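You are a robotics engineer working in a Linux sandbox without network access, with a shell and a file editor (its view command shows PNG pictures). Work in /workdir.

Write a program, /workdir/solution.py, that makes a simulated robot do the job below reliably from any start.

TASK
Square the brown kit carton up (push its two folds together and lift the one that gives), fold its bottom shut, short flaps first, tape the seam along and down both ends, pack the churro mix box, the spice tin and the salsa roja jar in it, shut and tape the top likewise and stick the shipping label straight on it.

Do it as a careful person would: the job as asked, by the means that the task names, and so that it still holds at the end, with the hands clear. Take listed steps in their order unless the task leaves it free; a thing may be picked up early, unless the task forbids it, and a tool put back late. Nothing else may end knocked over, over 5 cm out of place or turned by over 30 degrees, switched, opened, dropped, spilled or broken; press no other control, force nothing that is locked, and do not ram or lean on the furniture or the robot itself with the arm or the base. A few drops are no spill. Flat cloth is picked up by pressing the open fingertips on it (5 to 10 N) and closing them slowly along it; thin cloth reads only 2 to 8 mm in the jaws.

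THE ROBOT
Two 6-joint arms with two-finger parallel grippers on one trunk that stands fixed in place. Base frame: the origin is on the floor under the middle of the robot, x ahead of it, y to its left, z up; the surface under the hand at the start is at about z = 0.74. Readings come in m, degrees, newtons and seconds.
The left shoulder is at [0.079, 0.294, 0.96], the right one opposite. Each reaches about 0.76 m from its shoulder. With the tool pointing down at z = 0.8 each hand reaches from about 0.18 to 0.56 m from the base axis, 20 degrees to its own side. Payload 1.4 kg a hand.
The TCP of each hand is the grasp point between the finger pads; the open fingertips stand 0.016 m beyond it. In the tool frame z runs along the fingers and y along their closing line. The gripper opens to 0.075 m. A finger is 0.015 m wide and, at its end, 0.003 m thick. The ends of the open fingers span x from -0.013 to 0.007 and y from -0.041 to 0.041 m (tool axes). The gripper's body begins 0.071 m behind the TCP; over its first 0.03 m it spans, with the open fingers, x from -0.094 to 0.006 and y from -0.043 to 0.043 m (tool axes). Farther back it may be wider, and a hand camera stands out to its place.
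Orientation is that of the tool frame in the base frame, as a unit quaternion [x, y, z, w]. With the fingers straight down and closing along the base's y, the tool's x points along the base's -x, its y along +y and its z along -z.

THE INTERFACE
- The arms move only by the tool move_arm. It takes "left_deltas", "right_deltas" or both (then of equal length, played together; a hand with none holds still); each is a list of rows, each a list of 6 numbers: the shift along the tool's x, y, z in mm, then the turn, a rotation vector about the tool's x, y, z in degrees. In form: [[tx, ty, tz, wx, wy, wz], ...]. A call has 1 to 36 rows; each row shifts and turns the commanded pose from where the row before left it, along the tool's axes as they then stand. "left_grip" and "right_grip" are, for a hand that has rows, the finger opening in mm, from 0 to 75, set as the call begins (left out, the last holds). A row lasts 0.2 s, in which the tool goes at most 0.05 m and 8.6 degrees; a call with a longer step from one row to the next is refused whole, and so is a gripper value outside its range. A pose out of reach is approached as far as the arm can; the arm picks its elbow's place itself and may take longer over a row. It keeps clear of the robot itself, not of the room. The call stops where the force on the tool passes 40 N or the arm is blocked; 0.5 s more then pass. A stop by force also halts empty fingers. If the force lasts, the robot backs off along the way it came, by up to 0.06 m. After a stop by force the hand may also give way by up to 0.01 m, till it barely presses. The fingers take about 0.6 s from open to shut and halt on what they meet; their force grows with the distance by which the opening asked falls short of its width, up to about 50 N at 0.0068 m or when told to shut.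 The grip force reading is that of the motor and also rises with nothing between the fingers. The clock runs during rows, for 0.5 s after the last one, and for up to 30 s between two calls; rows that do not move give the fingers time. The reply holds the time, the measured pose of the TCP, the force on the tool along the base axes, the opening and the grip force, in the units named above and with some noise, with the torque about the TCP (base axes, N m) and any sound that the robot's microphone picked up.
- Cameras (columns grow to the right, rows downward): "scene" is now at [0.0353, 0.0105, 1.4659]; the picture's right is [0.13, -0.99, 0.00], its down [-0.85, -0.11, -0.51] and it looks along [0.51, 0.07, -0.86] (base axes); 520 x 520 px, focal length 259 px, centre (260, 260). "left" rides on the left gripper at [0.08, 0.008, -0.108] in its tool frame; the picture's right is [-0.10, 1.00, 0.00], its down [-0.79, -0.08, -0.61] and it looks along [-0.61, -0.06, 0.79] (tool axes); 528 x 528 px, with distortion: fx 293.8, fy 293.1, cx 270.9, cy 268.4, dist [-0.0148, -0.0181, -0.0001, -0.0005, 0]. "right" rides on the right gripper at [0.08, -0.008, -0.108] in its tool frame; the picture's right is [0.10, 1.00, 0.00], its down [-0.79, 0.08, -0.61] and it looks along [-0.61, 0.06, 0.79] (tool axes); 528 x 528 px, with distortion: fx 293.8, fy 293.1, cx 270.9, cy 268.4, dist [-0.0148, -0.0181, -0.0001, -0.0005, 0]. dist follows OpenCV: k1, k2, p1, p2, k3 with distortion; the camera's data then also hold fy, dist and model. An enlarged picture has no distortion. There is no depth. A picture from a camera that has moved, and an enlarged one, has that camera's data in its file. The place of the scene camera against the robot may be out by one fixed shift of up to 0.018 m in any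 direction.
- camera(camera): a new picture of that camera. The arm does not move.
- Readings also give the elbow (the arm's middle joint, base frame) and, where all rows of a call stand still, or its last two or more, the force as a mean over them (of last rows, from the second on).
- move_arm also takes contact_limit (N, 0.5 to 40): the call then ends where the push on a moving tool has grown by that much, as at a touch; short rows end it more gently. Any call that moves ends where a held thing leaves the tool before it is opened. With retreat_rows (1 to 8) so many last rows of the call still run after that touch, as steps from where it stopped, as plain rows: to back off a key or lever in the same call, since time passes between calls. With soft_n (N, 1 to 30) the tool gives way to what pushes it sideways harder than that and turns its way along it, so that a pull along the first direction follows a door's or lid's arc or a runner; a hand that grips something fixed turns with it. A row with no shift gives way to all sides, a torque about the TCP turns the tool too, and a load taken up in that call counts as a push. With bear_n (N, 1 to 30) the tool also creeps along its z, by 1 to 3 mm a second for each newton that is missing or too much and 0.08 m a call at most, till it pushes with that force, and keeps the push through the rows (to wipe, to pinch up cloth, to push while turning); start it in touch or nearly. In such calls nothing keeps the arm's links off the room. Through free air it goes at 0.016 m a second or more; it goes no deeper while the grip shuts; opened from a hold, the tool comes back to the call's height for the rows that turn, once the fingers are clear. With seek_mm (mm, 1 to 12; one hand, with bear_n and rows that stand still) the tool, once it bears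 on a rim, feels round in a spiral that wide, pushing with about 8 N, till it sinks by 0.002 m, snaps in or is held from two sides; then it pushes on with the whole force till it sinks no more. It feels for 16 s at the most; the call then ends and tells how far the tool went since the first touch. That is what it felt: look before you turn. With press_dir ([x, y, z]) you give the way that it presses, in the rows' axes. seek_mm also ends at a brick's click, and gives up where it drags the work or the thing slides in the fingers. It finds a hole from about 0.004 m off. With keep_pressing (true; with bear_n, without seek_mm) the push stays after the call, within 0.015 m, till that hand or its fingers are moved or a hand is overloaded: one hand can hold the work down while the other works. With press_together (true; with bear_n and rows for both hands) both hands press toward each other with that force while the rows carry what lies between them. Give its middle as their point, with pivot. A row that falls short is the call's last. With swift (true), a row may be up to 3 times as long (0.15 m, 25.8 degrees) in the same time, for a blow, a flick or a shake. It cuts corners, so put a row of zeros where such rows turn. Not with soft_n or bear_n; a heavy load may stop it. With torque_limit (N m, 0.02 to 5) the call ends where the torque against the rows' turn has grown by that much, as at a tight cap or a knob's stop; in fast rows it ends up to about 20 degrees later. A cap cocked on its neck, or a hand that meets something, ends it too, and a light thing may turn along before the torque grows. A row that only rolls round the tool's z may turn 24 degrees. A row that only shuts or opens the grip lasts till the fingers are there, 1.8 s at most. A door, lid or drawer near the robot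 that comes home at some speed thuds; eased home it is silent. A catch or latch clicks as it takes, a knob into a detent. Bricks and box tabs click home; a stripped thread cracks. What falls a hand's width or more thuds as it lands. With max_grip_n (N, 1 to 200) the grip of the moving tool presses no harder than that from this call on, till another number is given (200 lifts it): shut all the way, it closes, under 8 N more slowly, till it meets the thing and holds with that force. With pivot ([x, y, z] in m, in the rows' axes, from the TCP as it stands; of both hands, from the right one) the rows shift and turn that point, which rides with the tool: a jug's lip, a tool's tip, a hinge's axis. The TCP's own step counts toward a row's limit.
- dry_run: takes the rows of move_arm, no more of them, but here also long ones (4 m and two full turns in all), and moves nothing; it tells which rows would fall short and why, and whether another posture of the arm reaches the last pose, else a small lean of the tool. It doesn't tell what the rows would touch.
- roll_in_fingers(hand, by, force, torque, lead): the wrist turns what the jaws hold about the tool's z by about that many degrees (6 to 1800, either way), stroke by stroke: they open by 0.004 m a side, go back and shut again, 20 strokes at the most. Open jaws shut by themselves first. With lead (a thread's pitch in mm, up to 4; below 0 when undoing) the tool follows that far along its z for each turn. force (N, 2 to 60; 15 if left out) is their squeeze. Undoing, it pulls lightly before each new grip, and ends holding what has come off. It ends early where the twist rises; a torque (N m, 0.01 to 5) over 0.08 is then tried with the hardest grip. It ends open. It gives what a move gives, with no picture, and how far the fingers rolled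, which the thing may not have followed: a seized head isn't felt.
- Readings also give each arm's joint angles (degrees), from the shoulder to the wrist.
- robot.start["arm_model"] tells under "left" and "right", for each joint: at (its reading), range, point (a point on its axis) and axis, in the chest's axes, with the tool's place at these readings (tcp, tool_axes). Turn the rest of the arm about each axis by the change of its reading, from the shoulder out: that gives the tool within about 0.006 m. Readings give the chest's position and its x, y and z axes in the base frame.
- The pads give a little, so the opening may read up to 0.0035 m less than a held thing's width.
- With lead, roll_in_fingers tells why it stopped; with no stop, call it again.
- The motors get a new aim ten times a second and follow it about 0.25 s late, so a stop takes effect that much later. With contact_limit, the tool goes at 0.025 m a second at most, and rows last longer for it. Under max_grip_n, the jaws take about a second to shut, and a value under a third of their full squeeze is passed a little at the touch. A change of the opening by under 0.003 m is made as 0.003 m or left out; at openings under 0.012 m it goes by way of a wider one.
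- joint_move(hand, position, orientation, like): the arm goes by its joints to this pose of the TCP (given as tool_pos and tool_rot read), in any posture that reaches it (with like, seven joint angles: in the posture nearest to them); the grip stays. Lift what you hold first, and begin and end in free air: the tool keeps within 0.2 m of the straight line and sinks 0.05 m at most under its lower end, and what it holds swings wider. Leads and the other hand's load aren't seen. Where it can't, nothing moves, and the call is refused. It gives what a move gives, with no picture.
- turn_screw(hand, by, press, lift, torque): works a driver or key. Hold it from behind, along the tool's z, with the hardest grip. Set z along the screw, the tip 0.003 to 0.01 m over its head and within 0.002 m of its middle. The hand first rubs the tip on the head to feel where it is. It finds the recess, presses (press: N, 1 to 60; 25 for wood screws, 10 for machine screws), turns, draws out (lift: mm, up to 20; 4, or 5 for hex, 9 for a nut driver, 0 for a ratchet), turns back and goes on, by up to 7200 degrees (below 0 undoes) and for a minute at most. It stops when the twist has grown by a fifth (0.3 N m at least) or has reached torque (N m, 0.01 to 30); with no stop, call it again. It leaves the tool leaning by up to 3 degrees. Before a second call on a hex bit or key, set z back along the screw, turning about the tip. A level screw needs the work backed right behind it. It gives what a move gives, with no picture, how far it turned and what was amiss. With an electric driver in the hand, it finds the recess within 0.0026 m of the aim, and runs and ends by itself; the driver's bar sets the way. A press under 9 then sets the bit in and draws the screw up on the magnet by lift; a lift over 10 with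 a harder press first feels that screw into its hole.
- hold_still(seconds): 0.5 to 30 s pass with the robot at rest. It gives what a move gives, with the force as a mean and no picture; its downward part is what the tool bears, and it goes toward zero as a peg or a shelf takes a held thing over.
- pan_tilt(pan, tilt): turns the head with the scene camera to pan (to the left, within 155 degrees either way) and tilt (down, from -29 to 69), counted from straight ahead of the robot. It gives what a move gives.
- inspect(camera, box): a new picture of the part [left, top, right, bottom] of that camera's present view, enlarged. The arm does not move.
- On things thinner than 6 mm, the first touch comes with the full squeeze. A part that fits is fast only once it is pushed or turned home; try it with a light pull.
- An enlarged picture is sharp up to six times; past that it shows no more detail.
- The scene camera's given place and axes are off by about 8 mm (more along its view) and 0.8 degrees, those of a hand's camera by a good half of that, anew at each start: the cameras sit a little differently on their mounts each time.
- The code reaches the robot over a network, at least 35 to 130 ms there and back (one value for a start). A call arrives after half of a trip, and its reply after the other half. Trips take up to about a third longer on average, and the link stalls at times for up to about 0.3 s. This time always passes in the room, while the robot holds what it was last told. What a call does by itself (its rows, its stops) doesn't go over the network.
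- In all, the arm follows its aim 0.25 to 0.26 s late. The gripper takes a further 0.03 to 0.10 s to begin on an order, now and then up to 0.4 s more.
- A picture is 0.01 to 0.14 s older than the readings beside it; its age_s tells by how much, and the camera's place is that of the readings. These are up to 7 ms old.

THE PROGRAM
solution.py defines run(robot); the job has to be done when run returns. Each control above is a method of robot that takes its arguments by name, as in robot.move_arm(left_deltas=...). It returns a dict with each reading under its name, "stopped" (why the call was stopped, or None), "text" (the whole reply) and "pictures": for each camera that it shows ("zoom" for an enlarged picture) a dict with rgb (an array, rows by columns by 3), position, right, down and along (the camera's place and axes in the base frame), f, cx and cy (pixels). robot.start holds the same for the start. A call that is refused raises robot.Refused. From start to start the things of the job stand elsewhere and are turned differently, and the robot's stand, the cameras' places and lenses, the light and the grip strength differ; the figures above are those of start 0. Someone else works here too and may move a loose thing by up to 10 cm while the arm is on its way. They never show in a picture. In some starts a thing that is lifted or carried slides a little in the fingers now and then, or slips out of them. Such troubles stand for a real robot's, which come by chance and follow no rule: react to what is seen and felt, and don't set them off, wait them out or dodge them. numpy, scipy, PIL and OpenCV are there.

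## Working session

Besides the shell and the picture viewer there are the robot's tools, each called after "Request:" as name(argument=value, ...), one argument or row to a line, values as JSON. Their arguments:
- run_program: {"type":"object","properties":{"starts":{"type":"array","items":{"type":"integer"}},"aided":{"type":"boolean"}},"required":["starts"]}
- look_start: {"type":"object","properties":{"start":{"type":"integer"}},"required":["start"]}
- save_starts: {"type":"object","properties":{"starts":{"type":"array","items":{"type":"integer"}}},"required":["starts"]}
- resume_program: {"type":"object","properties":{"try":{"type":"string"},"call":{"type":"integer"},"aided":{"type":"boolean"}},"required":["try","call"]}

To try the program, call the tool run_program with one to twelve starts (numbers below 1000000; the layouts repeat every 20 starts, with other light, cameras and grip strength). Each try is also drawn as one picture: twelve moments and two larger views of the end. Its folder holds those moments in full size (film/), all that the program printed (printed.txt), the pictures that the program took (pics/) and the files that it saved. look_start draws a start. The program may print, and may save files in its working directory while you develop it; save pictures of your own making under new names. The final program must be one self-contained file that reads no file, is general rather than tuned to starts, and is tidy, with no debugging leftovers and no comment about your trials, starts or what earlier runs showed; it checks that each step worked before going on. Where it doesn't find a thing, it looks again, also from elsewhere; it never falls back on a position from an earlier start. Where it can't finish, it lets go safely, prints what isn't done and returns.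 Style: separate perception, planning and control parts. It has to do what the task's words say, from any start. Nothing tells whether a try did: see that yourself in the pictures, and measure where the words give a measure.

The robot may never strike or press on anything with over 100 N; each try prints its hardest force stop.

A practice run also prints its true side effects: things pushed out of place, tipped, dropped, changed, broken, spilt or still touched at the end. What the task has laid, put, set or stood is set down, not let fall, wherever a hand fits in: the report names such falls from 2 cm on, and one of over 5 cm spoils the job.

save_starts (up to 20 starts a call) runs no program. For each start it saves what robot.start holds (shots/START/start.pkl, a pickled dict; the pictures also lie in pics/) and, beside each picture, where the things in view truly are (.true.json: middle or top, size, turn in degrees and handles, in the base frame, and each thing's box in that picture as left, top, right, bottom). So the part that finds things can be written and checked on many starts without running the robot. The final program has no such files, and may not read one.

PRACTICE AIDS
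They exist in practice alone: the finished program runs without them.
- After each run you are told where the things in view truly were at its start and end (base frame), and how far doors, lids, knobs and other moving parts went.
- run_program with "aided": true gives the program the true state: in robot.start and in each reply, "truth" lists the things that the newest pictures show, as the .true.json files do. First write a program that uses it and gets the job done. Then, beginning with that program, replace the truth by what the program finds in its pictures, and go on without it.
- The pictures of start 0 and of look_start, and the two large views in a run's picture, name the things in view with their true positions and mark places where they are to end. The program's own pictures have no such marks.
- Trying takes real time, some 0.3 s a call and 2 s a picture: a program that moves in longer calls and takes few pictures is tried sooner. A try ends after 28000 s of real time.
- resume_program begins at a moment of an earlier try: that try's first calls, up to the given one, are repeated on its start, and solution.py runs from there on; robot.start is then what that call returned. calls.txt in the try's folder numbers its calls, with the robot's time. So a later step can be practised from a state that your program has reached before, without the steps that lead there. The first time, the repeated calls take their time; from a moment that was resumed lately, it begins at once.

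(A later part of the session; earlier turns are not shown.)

```bash
cd /workdir && cat src/54_carton.py src/20_things.py
```

```text
# ======================================================================================
# Planning: strokes on the carton
# ======================================================================================

SKID = .006  # so far open, the right hand's lower finger rides on the table and the upper one meets the fold
FOLD_TIPS = {LEFT: fingertip(0, -1), RIGHT: fingertip(SKID, 1)}
SQUEEZE, CARTON_WEIGHT = 10., .9


def poses_of(aims):
    return np.array([aim.T for aim in aims])


def fold_aim(carton, hand, style, along, up, force=(0, 0), lean=51):
    """A fingertip at a place in the carton's cross-section."""
    tilt, skew = style
    R = rot(Z, skew) @ rot(X, tilt) @ frame(SIDE[hand] * sin(lean) * X - cos(lean) * Z, -Y)
    return Aim(carton.ground @ placed(R, FOLD_TIPS[hand], np.array([along, 0, up])),
               carton.ground[:3, :3] @ [force[0], 0, force[1]], FOLD_TIPS[hand])


def raising(carton, styles, corner, push, slack=0.):
    """Both hands on the two folds at this corner angle, pushed toward each other."""
    fold = np.array([LENGTH / 2, BOARD]) + (BREADTH + slack) * np.array([cos(corner), sin(corner)])
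    force = push * unit(fold + [LENGTH / 2, 0])
    lean = np.interp(corner, [50, 100], [51, 62])
    return {LEFT: fold_aim(carton, LEFT, styles[LEFT], -LENGTH / 2 - slack, .002, (force[0], -3), lean),
            RIGHT: fold_aim(carton, RIGHT, styles[RIGHT], *fold, -force)}


def skidding(carton, styles, off, up, push=0., press=0.):
    """Both hands beside the folds of the flat carton."""
    return {LEFT: fold_aim(carton, LEFT, styles[LEFT], -LENGTH / 2 - off, .002 + up, (push, -press)),
            RIGHT: fold_aim(carton, RIGHT, styles[RIGHT], LENGTH / 2 + BREADTH + off, .007 + up, (-push, -press))}


def squaring_strokes(carton, styles):
    steps = [skidding(carton, styles, .02, up) for up in (.04, 0)] + [raising(carton, styles, c, 0) for c in (30, 70, 100, 135)]
    return {hand: poses_of([step[hand] for step in steps]) for hand in HANDS}


def plan_squaring(places, table, solids):
    """For each place of the flat carton: each hand's tilt and skew for squaring it there, and a score."""
    styles = {LEFT: [(tilt, skew) for tilt in (0, 10, 20) for skew in (-15, 0, 15)], RIGHT: [(0, skew) for skew in (-25, -12, 0)]}
    origin = Carton((0, 0, 0), corner=FLAT)
    strokes = {hand: np.array([squaring_strokes(origin, dict.fromkeys(HANDS, style))[hand] for style in styles[hand]])
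               for hand in HANDS}
    dislikes = {hand: np.abs(np.array(styles[hand]) - [10 * (hand == LEFT), 0]).sum(1) / 100 for hand in HANDS}
    outline = edge_points(origin.faces())
    for place in places:
        T = planar(*place, 0)
        if min(apply(T, [[-.14, 0, 0], [.29, 0, 0]])[:, 0]) < table[0] + .04 or clearance(apply(T, outline), .008, solids[1:]) < 0:
            yield None, -9
        else:
            scores = {hand: graded(merit(hand, T @ strokes[hand], hand_balls(0), solids, .005), dislikes[hand]) for hand in HANDS}
            yield {hand: styles[hand][scores[hand].argmax()] for hand in HANDS}, sum(s.max() for s in scores.values())


def attitudes(directions, rolls=range(0, 360, 30)):
    return np.array([frame(z, Z + .01 * Y) @ rot(Z, roll) for z in directions for roll in rolls])


def cone(axis, angles):
    """Directions at these angles from an axis."""
    axes = frame(axis, np.array([.3, .5, .8]))
    return [axes @ (sin(a) * heading(b) + cos(a) * Z) for a in angles for b in np.arange(0, 360, min(360, 15 / (sin(a) + .01)))]


def touching(hand, strokes, boards, solids, width=0.):
    """The merit of strokes (n, steps, 4, 4) in which only the tips may touch each step's boards."""
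    balls = hand_balls(width)
    merits = merit(hand, strokes, balls, solids, .012)
    away = np.linalg.norm(balls[:, None, :3] - [fingertip(width, finger) for finger in (-1, 1)], axis=-1).min(1)
    body = np.c_[balls[:, :3], balls[:, 3] + np.minimum(.08 * away - .002, .004)][away > .012]
    for k, step in enumerate(boards):
        keep = merits > 0
        middles, radii = arm_balls(hand, inverse(hand, strokes[keep, k])[0], body)
        merits[keep] = np.minimum(merits[keep], .6 + clearance(middles, radii, step) / .008)
    return merits


def at_tips(axes, points, tip=fingertip()):
    """Tool poses (n, steps, 4, 4) with axes (n, steps or 1, 3, 3) that have the tip at the points (steps, 3)."""
    axes = np.broadcast_to(axes, (len(axes), len(points), 3, 3))
    poses = np.broadcast_to(np.eye(4), axes.shape[:2] + (4, 4)).copy()
    poses[..., :3, :3], poses[..., :3, 3] = axes, points - axes @ tip
    return poses


def approached(strokes, shifts, steps=(0,)):
    """Strokes (n, steps, 4, 4) followed by the poses from which they are begun or to which they are left."""
    extra = strokes[:, steps].copy()
    extra[..., :3, 3] += shifts
    return np.concatenate([strokes, extra], 1)


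def graded(merits, dislikes):
    return np.where(merits > 0, merits - dislikes, -9)


def pick(strokes, merits, dislikes):
    scores = graded(merits, dislikes)
    return strokes[scores.argmax()], scores.max()


def pick_pair(strokes, scores, balls, enough=.03):
    """The best stroke of each hand among those in which the two arms keep apart, step by step."""
    best, bodies = {}, {}
    for hand in HANDS:
        usable = np.flatnonzero(scores[hand] > -9)
        if not len(usable):
            return None, -9
        middles, radii = arm_balls(hand, inverse(hand, strokes[hand][usable])[0], balls[hand])
        intrusion = (radii - SIDE[hand] * middles[..., 1]).max(-1).mean(-1)
        chosen = np.union1d(*(np.argsort(weight * intrusion - scores[hand][usable])[:12] for weight in (0, 25)))
        best[hand], bodies[hand] = usable[chosen], (middles[chosen], radii)
    room = np.array([apart((middles, bodies[LEFT][1]), bodies[RIGHT]).min(-1) for middles in bodies[LEFT][0]])
    joint = graded(np.minimum(1.5 * room / enough - .5, 1), 1 - (scores[LEFT][best[LEFT], None] + scores[RIGHT][best[RIGHT]]) / 2)
    chosen = np.unravel_index(joint.argmax(), joint.shape)
    return {hand: strokes[hand][best[hand][k]] for hand, k in zip(HANDS, chosen)}, joint.max()


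PAD_SLANTS = [(0, 0)] + [(r * cos(a), r * sin(a)) for r in (7, 14) for a in range(0, 360, 45)]  # up to here the rubber meets a board
BARE_SLANTS = [(r * cos(a), r * sin(a)) for r in (28, 42, 55) for a in range(0, 360, 45)]


def slanted(normal, slants, rolls=range(0, 360, 30)):
    """Tool axes that lean from a board's inward normal by these angles toward the tool's x and y, and how far they lean."""
    leans = np.array([turn([y, -x, 0]) for x, y in slants])
    return (attitudes([normal], rolls)[:, None] @ leans).reshape(-1, 3, 3), np.tile(np.linalg.norm(slants, axis=1), len(rolls))


def sliding_way(flat, goal, solids):
    """The places through which the flat carton comes to the goal, on a bow where that takes it round something."""
    outline = edge_points(flat.but(place=(0, 0, 0)).faces())
    shares = np.linspace(0, 1, 9)[:, None]

    def way(bow):
        return flat.place + shares * (goal - flat.place) + 4 * shares * (1 - shares) * bow

    def score(bow):
        room = clearance(np.array([apply(planar(*place, 0), outline) for place in way(bow)[1:-1]]), 0, solids[1:])
        return np.minimum(room, .02).sum() - np.abs(bow) @ [.1, .1, .0003]

    return way(max(np.array(list(itertools.product((0, -.02, -.04), (0, -.03), (0, 6)))), key=score))[::2]


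def plan_sliding(start, goal, table, solids):
    """Fingertips pressed on the flat carton along its way, and their opening: both hands steer it, or else the right one draws it."""
    path = np.array([planar(*place, TABLE) for place in sliding_way(start, goal.place, solids)])

    def presses(hand, alongs, slants, width):
        axes, leans = slanted(-Z, slants)
        spots = np.array([(x, y, .009 + .02 * max(x, 0)) for x in alongs for y in (0, -.035, -.075)])
        strokes = np.concatenate([path @ at_tips(axes[:, None], spot[None]) for spot in spots])
        merits = merit(hand, approached(strokes, .03 * Z), hand_balls(width), solids, .012) * (strokes[..., 0, 3].min(1) > table[0] + .03)
        return strokes, graded(merits, np.tile(leans / 50, len(spots)) + np.repeat(3 * np.abs(spots - [alongs[0], 0, 0]).sum(1), len(axes)))

    if abs(goal.place[2] - start.place[2]) > 5:
        strokes, scores = {}, {}
        for hand, alongs in ((LEFT, (-.06, -.085, -.02)), (RIGHT, (.17, .22))):
            strokes[hand], scores[hand] = presses(hand, alongs, PAD_SLANTS, 0)
        poses, score = pick_pair(strokes, scores, dict.fromkeys(HANDS, hand_balls(0)))
        if score > -9:
            return (poses, 0), score
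    strokes, scores = presses(RIGHT, (.075, .03, .12), [(0, 0), (8, 0), (15, 0), (-12, 0)], OPEN)
    return ({RIGHT: strokes[scores.argmax()]}, OPEN), scores.max()


def turning_path(start, goal, angle, lift):
    """Poses of the carton as it is lifted, rolled about its length and set down."""
    corners = apply(inv(start.T), start.faces().reshape(-1, 3))
    path = [start.T]
    for t in np.linspace(0, 1, 2 + max(1, abs(angle) // 22)):
        place = start.place + (goal.place - start.place) * t
        middle = start.T[:3, 3] + (goal.T[:3, 3] - start.T[:3, 3]) * t
        R = rot(Z, place[2] - start.place[2]) @ start.T[:3, :3] @ rot(X, angle * t)
        path.append(pose([*middle[:2], TABLE + lift - (corners @ R[2]).min()], R))
    return np.array(path + [pose(goal.T[:3, 3], path[-1][:3, :3])])


LEADING_GAP = .07  # of the fingers round a flap


def plan_flap_grip(carton, end, wall, path, bends, solids):
    """A hand that holds a flap, bent out by these angles along the carton's path: its poses, then those to come from and to leave to."""
    side = rot(Y, 180 - 90 * WALLS.index(wall))
    crease = side @ ([0, end * LONG_HINGE, (BREADTH + BOARD) / 2] if wall in LONG else [0, end * SHORT_HINGE, (LENGTH + BOARD) / 2])
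    flaps = path @ np.array([pose(crease, side @ rot(X, end * bend)) for bend in bends])
    styles = np.array(list(itertools.product((0, -.03, .03), (.04, .052), range(-60, 61, 10), (-1, 1))))
    grips = np.array([pose([along, end * out, 0], rot(Z, lean) @ frame(-end * Y, sign * X)) for along, out, lean, sign in styles])
    balls = hand_balls(LEADING_GAP)
    flap = solid(np.eye(4), [LENGTH if wall in LONG else BREADTH, 2 * FLAP, 0])
    fitting = clearance(np.array([apply(grip, balls[:, :3]) for grip in grips]), balls[:, 3], [flap]) > .007
    styles, grips = styles[fitting], grips[fitting]
    strokes = approached(flaps @ grips[:, None], .06 * end * np.array([path[0, :3, 1], flaps[-1, :3, 1]]), (0, -1))
    others = sheets(np.delete(carton.faces(), 4 + 2 * WALLS.index(wall) + (end > 0), 0))
    plans = []
    for hand in HANDS:
        merits = touching(hand, strokes, [others], solids, LEADING_GAP)
        crossing = np.maximum(-SIDE[hand] * apply_all(strokes[:, 0], -.2 * Z)[:, 1], 0)
        poses, score = pick(strokes, merits, np.abs(styles - [0, .04, 0, 0]) @ [6, 8, .003, 0] + 4 * crossing + .3 * (wall in SHORT))
        plans.append(((hand, poses), score))
    return max(plans, key=lambda plan: plan[1])


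def plan_leading(start, goal, solids):
    """Sliding the carton by one of the flaps that stand out."""
    path = turning_path(start, goal, 0, .002)
    if start.stance == LYING:
        flaps = itertools.product([-1] * (not start.base) + [1] * bool(start.long.max() < 20), ("back", *SHORT))
    else:
        flaps = [(1, wall) for wall, angle in zip(LONG, start.long) if angle < 20]
    return max((plan_flap_grip(start, *flap, path, np.zeros(len(path)), solids) for flap in flaps),
               key=lambda plan: plan[1], default=(None, -9))


STANDING = np.array([(0, 18, 0), (20, 3, .004), (40, 0, .016), (60, 4, .018), (78, 7, .012), (78, 7, 0), (90, -4, 0)])  # roll, flap's bend, lift


def plan_standing(lying, goal, solids):
    """Rolling the carton up by the upper flap of its near end; its far lower edge is set down first."""
    corners = apply(inv(lying.T), lying.faces().reshape(-1, 3))
    edge = np.array([0, corners[:, 1].max(), -FLANK])
    upright = pose(goal.T[:3, 3], goal.ground[:3, :3] @ rot(X, -90))
    path = []
    for roll, _, lift in STANDING:
        t = min(roll / STANDING[-2, 0], 1)
        R = rot(Z, t * (goal.place[2] - lying.place[2])) @ lying.T[:3, :3] @ rot(X, -roll)
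        path.append(placed(R, edge, apply(lying.T, edge) * (1 - t) + apply(upright, edge) * t + lift * Z))
    return plan_flap_grip(lying, -1, "back", np.array(path), STANDING[:, 1], solids)


TURNING_GAPS = .07, .055, .04  # of the left fingers


def plan_turning(start, goal, angle, solids):
    """For a carton with a shut end: the left hand's two fingertips turn it, the right hand's one is its pivot."""
    path = turning_path(start, goal, angle, .015 if angle else .003)
    ends = {hand: apply_all(path, -SIDE[hand] * END * X) for hand in HANDS}
    boards = [[solid(T, [2 * END, .25, 2 * FLANK])] for T in path]
    styles = np.array(list(itertools.product([-14, -7, 0, 6, 12] + [-45, -30, 28, 40] * (not angle), range(0, 360, 15))))
    grips = np.array([rot(X, roll) @ frame(X, Z) @ rot(Y, skew) for skew, roll in styles])
    left = at_tips(path[:, :3, :3] @ grips[:, None], ends[LEFT])
    outward = .025 * path[[0, -1], :3, 0]
    picks = [(*pick(left, touching(LEFT, approached(left, -outward, (0, -1)), boards, solids, width),
                    np.abs(styles[:, 0]) / 70 + 15 * (TURNING_GAPS[0] - width)), width) for width in TURNING_GAPS]
    left, left_score, width = max(picks, key=lambda found: found[1])
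    yaws = np.array([rot(Z, azimuth(T[:3, 0])) for T in path])
    axes, leans = slanted(-X, PAD_SLANTS + BARE_SLANTS)
    right = at_tips(yaws @ axes[:, None], ends[RIGHT])
    right, right_score = pick(right, touching(RIGHT, approached(right, outward, (0, -1)), boards, solids), leans / 100)
    return ({LEFT: left, RIGHT: right}, path[:, :3, 0], width), min(left_score, right_score)


def on_flap(carton, wall, angle, radius, along=0.):
    """A point on the outside of an upper flap that is folded in by the angle, and the way to push it."""
    out = {"left": -X, "right": X, "front": Y, "back": -Y}[wall]
    hinge = out * LENGTH / 2 + (SHORT_HINGE - LONG_HINGE) * Z if wall in SHORT else out * BREADTH / 2
    normal = out * cos(angle) + Z * sin(angle)
    point = hinge + radius * (Z * cos(angle) - out * sin(angle)) + BOARD * normal + along * (Y if wall in SHORT else X)
    return apply(carton.lid, point), -carton.lid[:3, :3] @ normal


def against_flap(carton, wall, steps, axes, along):
    """For shut fingers with axes (n, steps or 1, 3, 3) that just touch a flap at each angle and radius: the strokes, the flap's
    normals, how far the tips stay off it because its edge meets the fingers' side, and the ways in which they push."""
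    points, normals = map(np.array, zip(*(on_flap(carton, wall, angle, radius, along) for angle, radius in steps)))
    radial = np.array([on_flap(carton, wall, angle, radius + 1, along)[0] for angle, radius in steps]) - points
    strokes = at_tips(axes, points)
    out, ahead = (np.einsum("nsij,si->nsj", strokes[..., :3, :3], axis) @ (finger_edges(0) - fingertip()).T for axis in (radial, normals))
    off, more = (np.where(out < reach - np.array(steps)[:, 1:], ahead, 0).max(-1) for reach in (FLAP, FLAP + .01))
    strokes[..., :3, 3] -= off[..., None] * normals
    return strokes, normals, off, unit(.01 * normals - (more - off)[..., None] * radial)


CREASED = 32  # the angle at which a short flap rests after its creasing


def plan_creasing(carton, wall, solids):
    """Bending a flap in between the jaws, which unlike a push cannot set a loose carton askew."""
    plans = []
    for deepest in (66, 58, 50):
        bends = -np.array([0, .33 * deepest, .66 * deepest, deepest, CREASED])
        plan, score = plan_flap_grip(carton, 1, wall, np.array([carton.T] * len(bends)), bends, solids)
        plans.append((plan, score + deepest / 100 * (score > -9)))
    return max(plans, key=lambda plan: plan[1])


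def plan_overbending(carton, deepest, solids):
    """Each hand bends its creased short flap far past level with its shut fingers, which may lie along it at last."""
    steps = [(0, .058), (30, .058), (58, .056), (85, .052), (108, .052), (128, .055), (deepest, .058)]
    boards = [sheets(carton.but(short=max(angle, CREASED)).faces()) for angle, _ in steps[:-2]]
    boards += 2 * [sheets(carton.faces()[[0, 2, 5, 9]])]
    styles = np.array(list(itertools.product(range(0, 24, 4), (-20, -10, 0, 10, 20), (-20, -10, 0, 10, 20))))
    strokes, scores, pushes = {}, {}, {}
    for hand in HANDS:
        axes = np.array([carton.lid[:3, :3] @ rot(X, roll) @ rot(Y, -SIDE[hand] * lean) @ frame(-Z, heading(yaw - 90))
                         for lean, yaw, roll in styles])
        strokes[hand], pushes[hand], off, _ = against_flap(carton, hand, steps, axes[:, None], -.025)
        merits = touching(hand, strokes[hand], boards, solids)
        scores[hand] = graded(merits, np.abs(styles - [8, 0, 0]) @ [.01, .005, .008] + 60 * np.maximum(off[:, -1] - .004, 0))
    poses, score = pick_pair(strokes, scores, dict.fromkeys(HANDS, hand_balls(0)), .02)
    return (poses, pushes), score


ALONG_SEAM = {LEFT: -.055, RIGHT: .015}  # where each hand works on the long flaps
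PLOUGHING = [(0, .06), (18, .055), (36, .05), (54, .048), (72, .05), (90, .052)]
GRIPPING_GAP, HOLDING_GAP = .06, .042  # of the left fingers round the near flap, and on both flaps


def ploughs(carton, hand, axes):
    """Strokes, with the poses to come from, in which the shut fingers' side bears steeply on a long flap's edge; and their pushes."""
    strokes, _, _, pushes = against_flap(carton, "back" if hand == LEFT else "front", PLOUGHING, axes, ALONG_SEAM[hand])
    return approached(strokes, -.025 * pushes[:, :1]), pushes


def plan_long_flaps(carton, solids):
    """The right hand ploughs the far flap down while the left grips the near one, and pins it while the left ploughs the near one
    down, twists on the spot and spreads its fingers over both."""
    R, count = carton.lid[:3, :3], len(PLOUGHING)

    def boards(far, near):
        return sheets(carton.but(short=90, long=np.minimum([far, near], 90)).faces())

    def awkward(pushes):
        return np.abs(np.degrees(np.arcsin(-pushes[:, :3, 2])) - 50).max(1) / 30

    pins = attitudes(cone(unit([-.5, .1, -1]), (0, 12, 24)), range(0, 360, 20))
    axes = np.concatenate([R @ np.array([rot(X, roll * share) for share in (1, 1, 1, .7, .35, 0)]) @ pins[:, None] for roll in (0, 15, 30)])
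    right, pushes = ploughs(carton, RIGHT, axes)
    usable = awkward(pushes) < .8
    right, pushes = right[usable], pushes[usable]
    merits = touching(RIGHT, right[:, [*range(count + 1), count - 1]],
                      [boards(angle + 25, 0) for angle, _ in PLOUGHING] + [boards(0, 0), boards(90, 25) + boards(90, 45) + boards(90, 65)], solids)
    scores = {RIGHT: graded(merits, awkward(pushes) + 1 + right[:, count - 1, 2, 2])}

    styles = np.array(list(itertools.product((20, 30, 40, 50), (-10, 0, 10, 20), (-60, -90), (0, 10, 20))))
    leans = np.array([rot(Y, -lean) @ frame(-Z, -X) for lean in styles[:, 0]])
    holds = np.array([rot(Z, yaw) for yaw in styles[:, 1]]) @ leans

    def twisted(share, least=0):
        return np.array([R @ rot(X, max(roll * share, least)) @ hold @ rot(Z, twist * share) for hold, (_, _, twist, roll) in zip(holds, styles)])[:, None]

    left, pushes = ploughs(carton, LEFT, twisted(1))
    grip, normal = on_flap(carton, "back", 0, .048, ALONG_SEAM[LEFT])
    spot = on_flap(carton, "back", *PLOUGHING[-1], ALONG_SEAM[LEFT])[0][None]
    left = np.concatenate([left, at_tips(twisted(.5, 8), spot), at_tips(twisted(0, 8), spot),
                           *(at_tips(twisted(0, roll), spot, fingertip(HOLDING_GAP, -1)) for roll in (8, 0)),
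                           approached(at_tips(R @ leans[:, None], grip[None] + BOARD / 2 * normal, 0 * Z), .055 * Z)], 1)
    merits = touching(LEFT, left, [boards(90, angle + 25) for angle, _ in PLOUGHING], solids)
    scores[LEFT] = graded(merits, awkward(pushes) + np.abs(styles[:, :2] - [25, 0]) @ [.01, .005])
    steps = {LEFT: [-2] * (count + 1) + [*range(count + 5)], RIGHT: [*range(count + 1)] + [count - 1] * (count + 5)}
    poses, score = pick_pair({LEFT: left[:, steps[LEFT]], RIGHT: right[:, steps[RIGHT]]}, scores,
                             {LEFT: hand_balls(HOLDING_GAP), RIGHT: hand_balls(0)}, .02)
    if poses is None:
        return None, score
    strokes = {LEFT: poses[LEFT][count + 1:-4], RIGHT: poses[RIGHT][:count + 1]}
    pushes = {hand: ploughs(carton, hand, strokes[hand][None, :count, :3, :3])[1][0] for hand in HANDS}
    return (poses[LEFT][0], strokes, pushes, poses[LEFT][-4:]), score


def gun_pose(roller, way, elevation):
    """The upright gun with its roller at a point; at elevation 0 the handle leads along the way."""
    u = -(way * cos(elevation) + Z * sin(elevation))
    v = Z * cos(elevation) - way * sin(elevation)
    return placed(np.c_[u, v, np.cross(u, v)], ROLLER, roller)


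BEND = np.pi / 2 * ROLLER_RADIUS  # the roller's way round an edge
TAIL = END + BEND + .052  # where the tape begins and ends
FIRST_WALL, LAST_WALL = 112, 2  # the gun's elevation on the right and on the left wall
TAPING_GRASP = gun_grasp(1, -2)


def on_seam(carton, along, elevation, off=0.):
    """The gun with its roller on the tape's way, counted from the middle toward the left end, and the way to press."""
    past = abs(along) - END
    angle = 90 * np.clip(past / BEND, 0, 1)
    normal = -np.sign(along) * sin(angle) * X + cos(angle) * Z
    touch = np.array([-np.clip(along, -END, END), 0, BOARD - max(past - BEND, 0)])
    roller = apply(carton.lid, touch + (ROLLER_RADIUS + off) * normal)
    return gun_pose(roller, -carton.lid[:3, 0], elevation), -carton.lid[:3, :3] @ normal


def plan_taping(carton, solids):
    """The left hand's hold on the top while the roller is on the left wall."""
    poses = np.array([on_seam(carton, *step)[0] @ TAPING_GRASP for step in ((END + BEND, LAST_WALL, .012), (TAIL, LAST_WALL))])
    balls = np.vstack([hand_balls(gripped_width(GUN)), thing_balls(GUN, inv(TAPING_GRASP))])
    axes = attitudes(cone(-Z, (0, 12, 24, 36, 45)))
    spots = np.array(list(itertools.product((-.03, 0, .03), (-.04, 0, .04), [BOARD])))
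    holds = np.concatenate([at_tips(axes[:, None], apply(carton.lid, [spot])) for spot in spots])
    merits = touching(LEFT, approached(holds, .03 * Z), [sheets(carton.but(short=90, long=90).faces())], solids)
    middles, radii = arm_balls(RIGHT, inverse(RIGHT, poses)[0], balls)
    usable = merits > 0
    room = apart(arm_balls(LEFT, inverse(LEFT, holds[usable, 0])[0], hand_balls(0)), (middles.reshape(-1, 3), np.tile(radii, 2)))
    merits[usable] = np.minimum(merits[usable], room / .03 - .4)
    dislikes = (1 + holds[:, 0, 2, 2]) + np.repeat(2 * spots[:, 0] + .06 + 2 * np.abs(spots[:, 1]), len(axes))
    return pick(holds[:, 0], merits, dislikes)


# ======================================================================================
# The things of the job
# ======================================================================================

TABLE = .74

# Carton frame: origin in the middle, x along the seam, y toward the top flaps, z toward the back wall.
LENGTH, BREADTH, BOARD, FLAP = .22, .15, .0037, .075
LONG_HINGE, SHORT_HINGE = .0507, .047
END = LENGTH / 2 + BOARD
FLANK = BREADTH / 2 + BOARD
LID = LONG_HINGE + BOARD
WALLS = "front", "right", "back", "left"


def carton_panels(corner=90., folds=None):
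    """Outer faces (n, 4, 3) of the four walls, then the flaps; folds maps (end, wall) to a flap's angle."""
    slant = BREADTH / 2 * np.array([cos(corner), 0, sin(corner)])
    posts = [-LENGTH / 2 * X - slant, LENGTH / 2 * X - slant, LENGTH / 2 * X + slant, -LENGTH / 2 * X + slant]
    walls, flaps = [], []
    for k, wall in enumerate(WALLS):
        along = unit(posts[(k + 1) % 4] - posts[k])
        out = np.cross(Y, along)
        a, b = posts[k], posts[(k + 1) % 4]
        hinge = (SHORT_HINGE if k % 2 else LONG_HINGE) * Y
        walls.append(np.array([a - hinge, b - hinge, b + hinge, a + hinge]) + BOARD * out)
        a, b = a + .0035 * along, b - .0035 * along
        for end in (-1, 1):
            angle = (folds or {}).get((end, wall), 0)
            reach = FLAP * (end * Y * cos(angle) - out * sin(angle))
            face = BOARD * (out * cos(angle) + end * Y * sin(angle))
            flaps.append(np.array([a, b, b + reach, a + reach]) + end * hinge + face)
    return np.array(walls + flaps)


FLAT = 2.  # the corner angle of the carton as it is delivered
LYING, ON_FLAPS, ON_BOTTOM = "lying", "on its open flaps", "on its shut bottom"
SHORT, LONG = ("left", "right"), ("front", "back")


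class Carton:
    """The carton on the table. Lying, its place is that of its front wall; standing, end 1 is whichever is up.

    short and long are the angles of the flaps at end 1, base is that of all flaps at the other end.
    """

    def __init__(self, place, stance=LYING, corner=90., short=0., long=0., base=0.):
        self.place, self.stance, self.corner = np.array(place, float), stance, corner
        self.short, self.long = np.broadcast_to(short, 2), np.broadcast_to(long, 2)
        self.base = 90. if stance == ON_BOTTOM else base
        self.loose = self.base < 45 and self.long.min() < 45
        self.ground = planar(*place, TABLE)  # x along the seam, to the robot's right
        if stance == LYING:
            self.T = self.ground @ pose(BOARD * Z + BREADTH / 2 * np.array([cos(corner), 0, sin(corner)]))
        else:
            self.T = self.ground @ pose((LID if stance == ON_BOTTOM else LONG_HINGE + FLAP) * Z, rot(X, 90))
        self.lid = planar(*place, self.T[2, 3] + LONG_HINGE)

    def but(self, **changes):
        state = {name: getattr(self, name) for name in ("place", "stance", "corner", "short", "long", "base")}
        return Carton(**{**state, **changes})

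    def faces(self):
        folds = {(1, wall): angle for wall, angle in zip(SHORT + LONG, (*self.short, *self.long))}
        folds.update({(-1, wall): self.base for wall in WALLS})
        return apply(self.T, carton_panels(self.corner, folds))

    def off(self, place):
        """How far it is from a place; a degree counts as two millimetres."""
        return np.linalg.norm((self.place - place) * [1, 1, .002])


def block(size, middle=(0, 0, 0)):
    """The faces of a box."""
    faces = [(0, 1, 3, 2), (4, 5, 7, 6), (0, 1, 5, 4), (2, 3, 7, 6), (0, 2, 6, 4), (1, 3, 7, 5)]
    return (CORNERS * size / 2 + middle)[np.array(faces)]


def drum(radius, height, middle=(0, 0, 0), sides=16):
    """An upright cylinder made of rectangles."""
    rim = np.array([radius * heading(360 * k / sides) for k in range(sides)]) + middle
    a, b, up = rim, np.roll(rim, -1, 0), height / 2 * Z
    lid = np.stack([a, b, np.roll(a, sides // 2, 0), np.roll(b, sides // 2, 0)], 1)[:sides // 2] + up
    return np.concatenate([np.stack([a - up, b - up, b + up, a + up], 1), lid])


BOX, TIN, JAR, GUN, LABEL, LEAFLET = "churro mix box", "spice tin", "salsa roja jar", "tape gun", "label", "leaflet"
GOODS = {BOX: np.array([.105, .052, .038]), TIN: np.array([.08, .05, .032]), JAR: np.array([.054, .054, .041])}

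# Gun frame: origin in the middle of the handle, x toward the roller, y toward the roll's side.
ROLLER, ROLLER_RADIUS = np.array([.235, -.035, 0]), .012
ROLL, ROLL_RADIUS = np.array([.132, .026, 0]), .055
HUB, HUB_RADIUS = ROLL + .025 * Z, .036  # the red disc in the roll

# Label frame: y along the long side; the end at -y overhangs the feeder.
LABEL_SIZE = np.array([.076, .114, 0])
FEEDER_SIZE, FEEDER_MIDDLE = np.array([.12, .118, .075]), np.array([0, .026, -.0375])

LEAFLET_SIZE, LEAFLET_LEAN = (.42, .3), 15

# What each thing looks like (faces in its own frame), and the height of that frame when it rests.
SHAPES = {
    BOX: (block(GOODS[BOX] - .0015), TABLE + .019),
    TIN: (block(GOODS[TIN] - [.002, .002, .005]), TABLE + .016),
    JAR: (drum(.0265, .037, .001 * Z), TABLE + .0205),
    GUN: (np.concatenate([block(np.array([.128, .021, .03]), .007 * X), drum(ROLL_RADIUS, .046, ROLL)]), TABLE + .029),
    LABEL: (block(LABEL_SIZE)[4:5], TABLE + .075),
}


def resting(name, x, y, yaw):
    return planar(x, y, yaw, SHAPES[name][1])


def place_of(T):
    return np.array([T[0, 3], T[1, 3], azimuth(T[:3, 0])])


def gripped_width(name):
    return (.022 if name == GUN else GOODS[name][1]) - .001
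```

```bash
cd /workdir && cat src/60_rig.py src/10_arm.py
```

```text
# ======================================================================================
# Control: the robot, moved in true (calibrated) poses
# ======================================================================================

ROW_TIME, ROW_SHIFT, ROW_TURN, ROWS_A_CALL = .2, .048, 8.2, 36


class Stopped(Failure):
    """The robot ended a move early."""


class Load:
    """What a hand carries: its name, its pose in the tool frame, its weight and where that acts."""

    def __init__(self, name, T, weight=0., middle=(0, 0, 0)):
        self.name, self.T, self.weight, self.middle = name, T, weight, apply(T, middle)


class Rig:
    def __init__(self, robot, room):
        self.robot, self.room, self.calibration = robot, room, Calibration()
        self.reply, self.read_poses, self.readings, self.widths = {}, {}, {}, {}
        self.read(robot.start)
        self.commanded = dict(self.read_poses)
        self.aims = {hand: Aim(self.tool(hand)) for hand in HANDS}
        self.openings = dict(self.widths)
        self.loads = {hand: None for hand in HANDS}
        self.routes = {hand: [] for hand in HANDS}
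        self.scene = robot.start["pictures"]["scene"]

    def read(self, reply):
        self.reply = reply
        for hand in HANDS:
            self.read_poses[hand] = pose(reply[hand + "_tool_pos"], Rotation.from_quat(reply[hand + "_tool_rot"]).as_matrix())
            self.readings[hand] = np.delete(reply[hand + "_joint angles"], 2)
            exact = inverse(hand, self.read_poses[hand])[0]
            if np.abs(exact - self.readings[hand]).max() < .5:
                self.readings[hand] = exact
            self.widths[hand] = reply[hand + "_gripper_width"]

    def angles(self, hand):
        return self.readings[hand] + self.calibration.offsets[hand]

    def tool(self, hand):
        return forward(hand, self.angles(hand))

    def balls(self, hand, width=None):
        load = self.loads[hand]
        carried = thing_balls(load.name, load.T) if load else NO_BALLS
        return np.vstack([hand_balls(self.widths[hand] if width is None else width), carried])

    def body(self, hand):
        return arm_balls(hand, self.angles(hand), self.balls(hand))

    def recalibrate(self, calibration):
        self.calibration = calibration
        self.aims = {hand: Aim(self.tool(hand)) for hand in HANDS}

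    def command_for(self, hand, q, aim=None):
        """The pose to command so that the arm comes to rest at the true angles q."""
        ahead = q - self.calibration.offsets[hand]
        if self.loads[hand]:
            ahead = ahead + give(hand, q, self.loads[hand].middle, self.loads[hand].weight * Z)
        if aim is not None and aim.force.any():
            ahead = ahead + give(hand, q, aim.at, aim.force)
        return forward(hand, np.clip(ahead, LIMITS[:, 0] + .5, LIMITS[:, 1] - .5))

    def send(self, commands, openings=None, **options):
        """Plays lists of commanded poses, one per row."""
        count = max(len(poses) for poses in commands.values())
        for first in range(0, count, ROWS_A_CALL):
            call = dict(options)
            for hand, poses in commands.items():
                rows = []
                for k in range(first, min(count, first + ROWS_A_CALL)):
                    target = poses[min(k, len(poses) - 1)]
                    step = inv(self.commanded[hand]) @ target
                    rows.append(np.r_[1000 * step[:3, 3], rotation_vector(step[:3, :3])].tolist())
                    self.commanded[hand] = target
                call[hand + "_deltas"] = rows
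                if first == 0 and hand in (openings or {}):
                    self.openings[hand] = openings[hand]
                    call[hand + "_grip"] = 1000 * float(openings[hand])
            self.read(self.robot.move_arm(**call))
            stop = self.reply["stopped"]
            if stop:
                self.commanded.update({hand: self.read_poses[hand] for hand in commands})
                if "held thing" in stop and not any(self.loads[hand] for hand in commands):
                    done = first + int(next((word for word in stop.split() if word.isdigit()), ROWS_A_CALL))
                    return self.send(self.paced({hand: poses[done:] or poses[-1:] for hand, poses in commands.items()}), **options)
                self.aims.update({hand: Aim(self.tool(hand)) for hand in commands})
                raise Stopped(stop)

    def stroke(self, paths, speed=.12, turning=35, openings=None, wait=0., **options):
        """Takes the hands through their lists of aims or poses, in step and in straight lines."""
        paths = {hand: [a if isinstance(a, Aim) else Aim(a) for a in path] for hand, path in paths.items()}
        commands = {hand: [] for hand in paths}
        last, aims = dict(self.commanded), dict(self.aims)

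        def command(hand, aim):
            return self.command_for(hand, reaching(hand, aim.T), aim)

        for k in range(max(len(path) for path in paths.values())):
            goals = {hand: path[min(k, len(path) - 1)] for hand, path in paths.items()}
            ends = {hand: command(hand, aim) for hand, aim in goals.items()}
            spans = np.array([gap(last[hand], ends[hand]) for hand in paths]).max(0)
            count = max(1, int(np.ceil((spans / [speed, turning]).max() / ROW_TIME - .1)))
            for hand in paths:
                drift = inv(command(hand, aims[hand])) @ last[hand]
                for t in np.arange(1, count + 1) / count:
                    commands[hand].append(command(hand, aims[hand].toward(goals[hand], t)) @ between(drift, np.eye(4), t))
            last.update(ends)
            aims.update(goals)
        self.aims = aims
        rest = round(wait / ROW_TIME)
        self.send(self.paced({hand: poses + poses[-1:] * rest for hand, poses in commands.items()}), openings, **options)

    def paced(self, commands, factor=1):
        """Splits the rows that are too long."""
        result = {hand: [] for hand in commands}
        last = dict(self.commanded)
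        for poses in zip(*commands.values()):
            spans = np.array([gap(last[hand], T) for hand, T in zip(commands, poses)]).max(0)
            count = int((spans / [ROW_SHIFT, ROW_TURN]).max() / factor) + 1
            for hand, T in zip(commands, poses):
                result[hand] += [between(last[hand], T, (k + 1) / count) for k in range(count)]
                last[hand] = T
        return result

    def grip(self, openings, wait=.4, **options):
        self.send({hand: [self.commanded[hand]] * max(1, round(wait / ROW_TIME)) for hand in openings}, openings, **options)

    def pause(self, seconds):
        while seconds > .4:
            self.read(self.robot.hold_still(seconds=min(seconds, 30.)))
            seconds -= 30

    def travel(self, goals, openings=None, ignoring=()):
        """Brings the hands to their poses through free air, together where they can."""
        openings = openings or {}
        solids = self.room.without(*ignoring)
        balls = {hand: self.balls(hand, max(self.widths[hand], openings.get(hand, 0))) for hand in HANDS}
        targets = {hand: reaching(hand, T) for hand, T in goals.items()}
        for order in itertools.permutations(goals):
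            at, routes = {hand: self.angles(hand) for hand in HANDS}, {}
            try:
                for hand in order:
                    other = arm_balls(OTHER[hand], at[OTHER[hand]], balls[OTHER[hand]])
                    routes[hand] = find_route(hand, at[hand], targets[hand], balls[hand], solids, other, self.routes[hand])
                    at[hand] = targets[hand]
                break
            except Failure:
                if order[-1] == next(iter(goals)):
                    raise
        self.routes.update(routes)
        pace = 1 if any(self.loads[hand] for hand in goals) else 2
        rows = {hand: self.timed(hand, route, pace) for hand, route in routes.items()}
        if len(rows) == 2:
            first, second = order
            for delay in range(len(rows[first]) + 1):
                timing = {first: rows[first], second: rows[second][:1] * delay + rows[second]}
                count = max(len(q) for q in timing.values())
                timing = {hand: np.array(q + q[-1:] * (count - len(q))) for hand, q in timing.items()}
                if apart(*(arm_balls(hand, timing[hand], balls[hand]) for hand in HANDS)).min() > .03:
                    break
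            rows = timing
        commands = {hand: [self.command_for(hand, q) for q in angles[1:]] for hand, angles in rows.items()}
        self.aims.update({hand: Aim(T) for hand, T in goals.items()})
        self.send(self.paced(commands, pace), openings, **({"swift": True} if pace > 1 else {}))

    @staticmethod
    def timed(hand, route, pace):
        """The joint angles at each row of a route, slower around its corners."""
        rows = [route[0]]
        for a, b in zip(route, route[1:]):
            tools = forward(hand, np.linspace(a, b, 9))
            span = max((np.array(gap(p, q)) / [ROW_SHIFT, ROW_TURN]).max() for p, q in zip(tools, tools[1:])) * 8.3
            steps = np.ones(int(span / pace) + 1 + (pace > 1))
            steps[[0, -1]] = 1 / pace
            rows += [a + (b - a) * t for t in np.cumsum(steps) / steps.sum()]
        return rows

    def settle(self, *hands, within=.002):
        """Moves hands that stand in free air by what they still lack to their aims."""
        commands = {}
        for hand in hands:
            lack = self.aims[hand].T @ inv(self.tool(hand))
            distance, angle = gap(self.aims[hand].T, self.tool(hand))
            if distance > within or angle > 1.5:
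                commands[hand] = [lack @ self.commanded[hand]]
        if commands:
            self.send(self.paced(commands))

    def holds(self, hand):
        """Whether the jaws are still as far apart as their load keeps them."""
        load = self.loads[hand]
        return load is not None and (load.name == LABEL or abs(self.widths[hand] - gripped_width(load.name)) < .007)

    def idle(self, hand):
        return self.loads[hand] is None and not self.aims[hand].force.any()

    def lag(self, hand):
        """From where the aimed point of the tool is to where it should be."""
        aim = self.aims[hand]
        return apply(aim.T, aim.at) - apply(self.tool(hand), aim.at)

    def exerted(self, hand):
        """The force that the aimed point of the tool exerts, judged by the yielding of the joints."""
        aim = self.aims[hand]
        return aim.force + np.linalg.solve(compliance(hand, self.angles(hand), aim.at), self.lag(hand))

    def heard(self, sound):
        return any(sound in line.partition("heard:")[2] for line in self.reply["text"].splitlines())

    def lacking(self, hand, push):
        """The force along the push that would take up the hand's lag in that direction."""
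        return self.lag(hand) @ push / (push @ compliance(hand, self.angles(hand), self.aims[hand].at) @ push)

    def face_table(self):
        """Turns the head, where the scene camera rides on it, to the middle of the table."""
        if "head pan, tilt" in self.robot.start:
            self.read(self.robot.pan_tilt(pan=-15, tilt=57))
            self.scene = self.robot.camera(camera="scene")["pictures"]["scene"]

    def view(self, camera, around=None, bare=()):
        """A new view; the scene camera's is enlarged to the given points. What a bare hand holds is not masked."""
        if around is None:
            picture = self.robot.camera(camera=camera)["pictures"][camera]
        else:
            whole = View("scene", self.scene, picture_pose(self.scene) @ self.calibration.errors["scene"])
            uv, size = whole.project(around), np.array(whole.rgb.shape[1::-1])
            low, high = np.clip(uv.min(0), 0, size - 60), np.clip(uv.max(0), 60, size)
            picture = self.robot.inspect(camera="scene", box=[int(c) for c in (*low, *high)])["pictures"]["zoom"]
        view = View(camera, picture, picture_pose(picture))
        view.readings = dict(self.readings)
        view.mount = view.T if camera == "scene" else inv(self.read_poses[camera]) @ view.T
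        view.T = self.calibration.camera_pose(view)
        for hand in HANDS:
            view.hide(*(arm_balls(hand, self.angles(hand), hand_balls(self.widths[hand])) if hand in bare else self.body(hand)))
        if camera == "scene" and np.linalg.norm(view.T[:2, 3]) > .2:
            view.hide(np.linspace([0, 0, .6], [0, 0, 1.45], 30), np.full(30, .035))
            view.hide(np.array([[.03, y, 1.47] for y in (-.05, 0, .05)]), np.full(3, .06))
        return view


# ======================================================================================
# The arms: kinematics and shape
# ======================================================================================

HANDS = LEFT, RIGHT = "left", "right"
SIDE = {LEFT: 1, RIGHT: -1}
OTHER = {LEFT: RIGHT, RIGHT: LEFT}
LIMITS = np.array([[-148, 173], [-88, 118], [2, 175], [-88, 88], [2, 178], [-118, 118.]])
STIFFNESS = np.array([80, 80, 80, 10, 10, 10.])  # of the joints, N m / rad
UPPER_ARM, FOREARM, FOREARM_RISE, WRIST, HAND, HAND_OFFSET = .264, .245, .06, .074, .1663, .044
OPEN = .075


def chain(hand, q):
    """Tool pose, joint places and joint axes for joint angles of shape (..., 6)."""
    s = SIDE[hand]
    q1, q2, q3, q4, q5, q6 = np.moveaxis(np.radians(q), -1, 0)[..., None]
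    out = np.cos(q1) * X - s * np.sin(q1) * Y
    across = np.cos(q1) * Y + s * np.sin(q1) * X
    base = np.array([.06, .3 * s, .96]) + 0 * out
    shoulder = base + .02 * out
    elbow = shoulder + UPPER_ARM * (np.sin(q2) * out + np.cos(q2) * Z)
    c, d = np.sin(q2 + q3), -np.cos(q2 + q3)
    cuff = elbow + FOREARM * (c * out - d * Z) + FOREARM_RISE * (d * out + c * Z)
    c, d = np.sin(q2 + q3 + q4), -np.cos(q2 + q3 + q4)
    ahead, under = c * out - d * Z, -d * out - c * Z
    wrist = cuff + WRIST * ahead
    z = ahead * np.sin(q5) - s * across * np.cos(q5)
    x = under * np.cos(q6) - s * np.cross(z, under) * np.sin(q6)
    T = np.zeros(out.shape[:-1] + (4, 4))
    T[..., :3, :] = np.stack([x, np.cross(z, x), z, wrist + HAND * z + HAND_OFFSET * x], -1)
    T[..., 3, 3] = 1
    places = np.stack([base, shoulder, elbow, cuff, wrist, wrist], -2)
    axes = np.stack([-s * Z + 0 * out, across, across, across, -s * under, -s * z], -2)
    return T, places, axes


def forward(hand, q):
    return chain(hand, q)[0]


def inverse(hand, T):
    """Joint angles for tool poses (..., 4, 4) and their margin to the limits (negative: out of reach)."""
    s = SIDE[hand]
    T = np.asarray(T)
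    x, z = T[..., :3, 0], T[..., :3, 2]
    w = T[..., :3, 3] - HAND * z - HAND_OFFSET * x - [.06, .3 * s, .96]
    out = unit(w * [1, 1, 0])
    across = np.cross(Z, out)
    pitch = np.arctan2(-z[..., 2], (z * out).sum(-1))
    pitch = np.where(pitch < -1.75, pitch + 2 * np.pi, pitch)
    r = (w * out).sum(-1) - .02 - WRIST * np.cos(pitch)
    h = w[..., 2] + WRIST * np.sin(pitch)
    a, b, d = UPPER_ARM, np.hypot(FOREARM, FOREARM_RISE), np.hypot(r, h)
    bend = np.arccos(np.clip((d * d - a * a - b * b) / (2 * a * b), -1, 1))
    q2 = np.arctan2(r, h) - np.arctan2(b * np.sin(bend), a + b * np.cos(bend))
    q3 = bend + np.arctan2(FOREARM_RISE, FOREARM)
    under = -np.sin(pitch)[..., None] * out - np.cos(pitch)[..., None] * Z
    q = np.degrees(np.stack([
        -s * np.arctan2(out[..., 1], out[..., 0]), q2, q3, pitch - q2 - q3 + np.pi / 2,
        np.pi / 2 + s * np.arcsin(np.clip((z * across).sum(-1), -1, 1)),
        -s * np.arctan2((x * np.cross(z, under)).sum(-1), (x * under).sum(-1))], -1))
    margin = np.minimum(q - LIMITS[:, 0], LIMITS[:, 1] - q).min(-1)
    return q, np.minimum(margin, np.degrees(bend) - 12 - 1000 * np.maximum(d - a - b, 0))


def reaching(hand, T):
    """The joint angles for a pose that is in reach or nearly so."""
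    q = np.clip(inverse(hand, T)[0], *LIMITS.T)
    if (np.array(gap(forward(hand, q), T)) > [.025, 12]).any():
        raise Failure(f"a pose is out of the {hand} arm's reach")
    return q


def jacobian(hand, q, local):
    """How a point of the tool moves with the joints (3 x 6, per radian)."""
    T, places, axes = chain(hand, q)
    return np.cross(axes, apply(T, local) - places).T


def give(hand, q, local, force):
    """The angles by which the soft joints yield when a point of the tool exerts a force."""
    return np.degrees(jacobian(hand, q, local).T @ force / STIFFNESS)


def compliance(hand, q, local):
    """How far a point of the tool gives way to a force (3 x 3, m / N)."""
    J = jacobian(hand, q, local)
    return J / STIFFNESS @ J.T


def fingertip(width=0., finger=0):
    """The end of one finger (1 or -1), or the middle between both (0), in the tool frame."""
    return np.array([-.002, finger * (width / 2 + .0015), .016])


def finger_edges(width):
    """Points along the edges of both fingers, in the tool frame."""
    return np.array([(x, f * (width / 2 + y), .016 - back) for back in np.arange(0, .066, .002) for f in (-1, 1)
                     for x in (.005, -.008 - 1.3 * back) for y in (0, .003 + .3 * back)])


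def hand_balls(width):
    """The hand as balls (x, y, z, radius) in the tool frame."""
    slices = [(.013, .003, (.002, -.005)), (.002, .005, (0, -.01, -.021)),
              (-.012, .007, (-.002, -.014, -.026, -.037)), (-.028, .0105, (-.005, -.022, -.039, -.055)),
              (-.048, .015, (-.01, -.033, -.056, -.079))]
    balls = [(x, f * (width / 2 + r - .001), z, r) for z, r, xs in slices for x in xs for f in (-1, 1)]
    balls += [(x, y, -.085, .021) for x in (-.075, -.044, -.013) for y in (-.024, .024)]
    balls += [(x, 0, -.064, .016) for x in (-.078, -.044, -.01)] + [(-.044, 0, z, .035) for z in (-.12, -.145, -.17)]
    return np.array(balls + [(.08, 0, -.115, .019)] + [(x, 0, -.12, .011) for x in (.01, .031, .052)])


def arm_balls(hand, q, tool_balls):
    """Middles (..., n, 3) and radii (n) of the balls of an arm and of what rides on its tool."""
    T, places, axes = chain(hand, q)
    riding = np.einsum("...ij,nj->...ni", T[..., :3, :3], tool_balls[:, :3]) + T[..., None, :3, 3]
    links = [(1, t) for t in (0, .25, .5, .75)] + [(2, t) for t in (0, .2, .4, .6, .8)] + [(3, 0), (3, .5)]
    fixed = np.stack([places[..., k, :] * (1 - t) + places[..., k + 1, :] * t for k, t in links], -2)
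    motor = np.stack([places[..., 4, :] + SIDE[hand] * out * axes[..., 4, :] for out in (.04, .072)], -2)
    return np.concatenate([riding, fixed, motor], -2), np.r_[tool_balls[:, 3], [.05] * 9, .042, .04, .038, .038]
```

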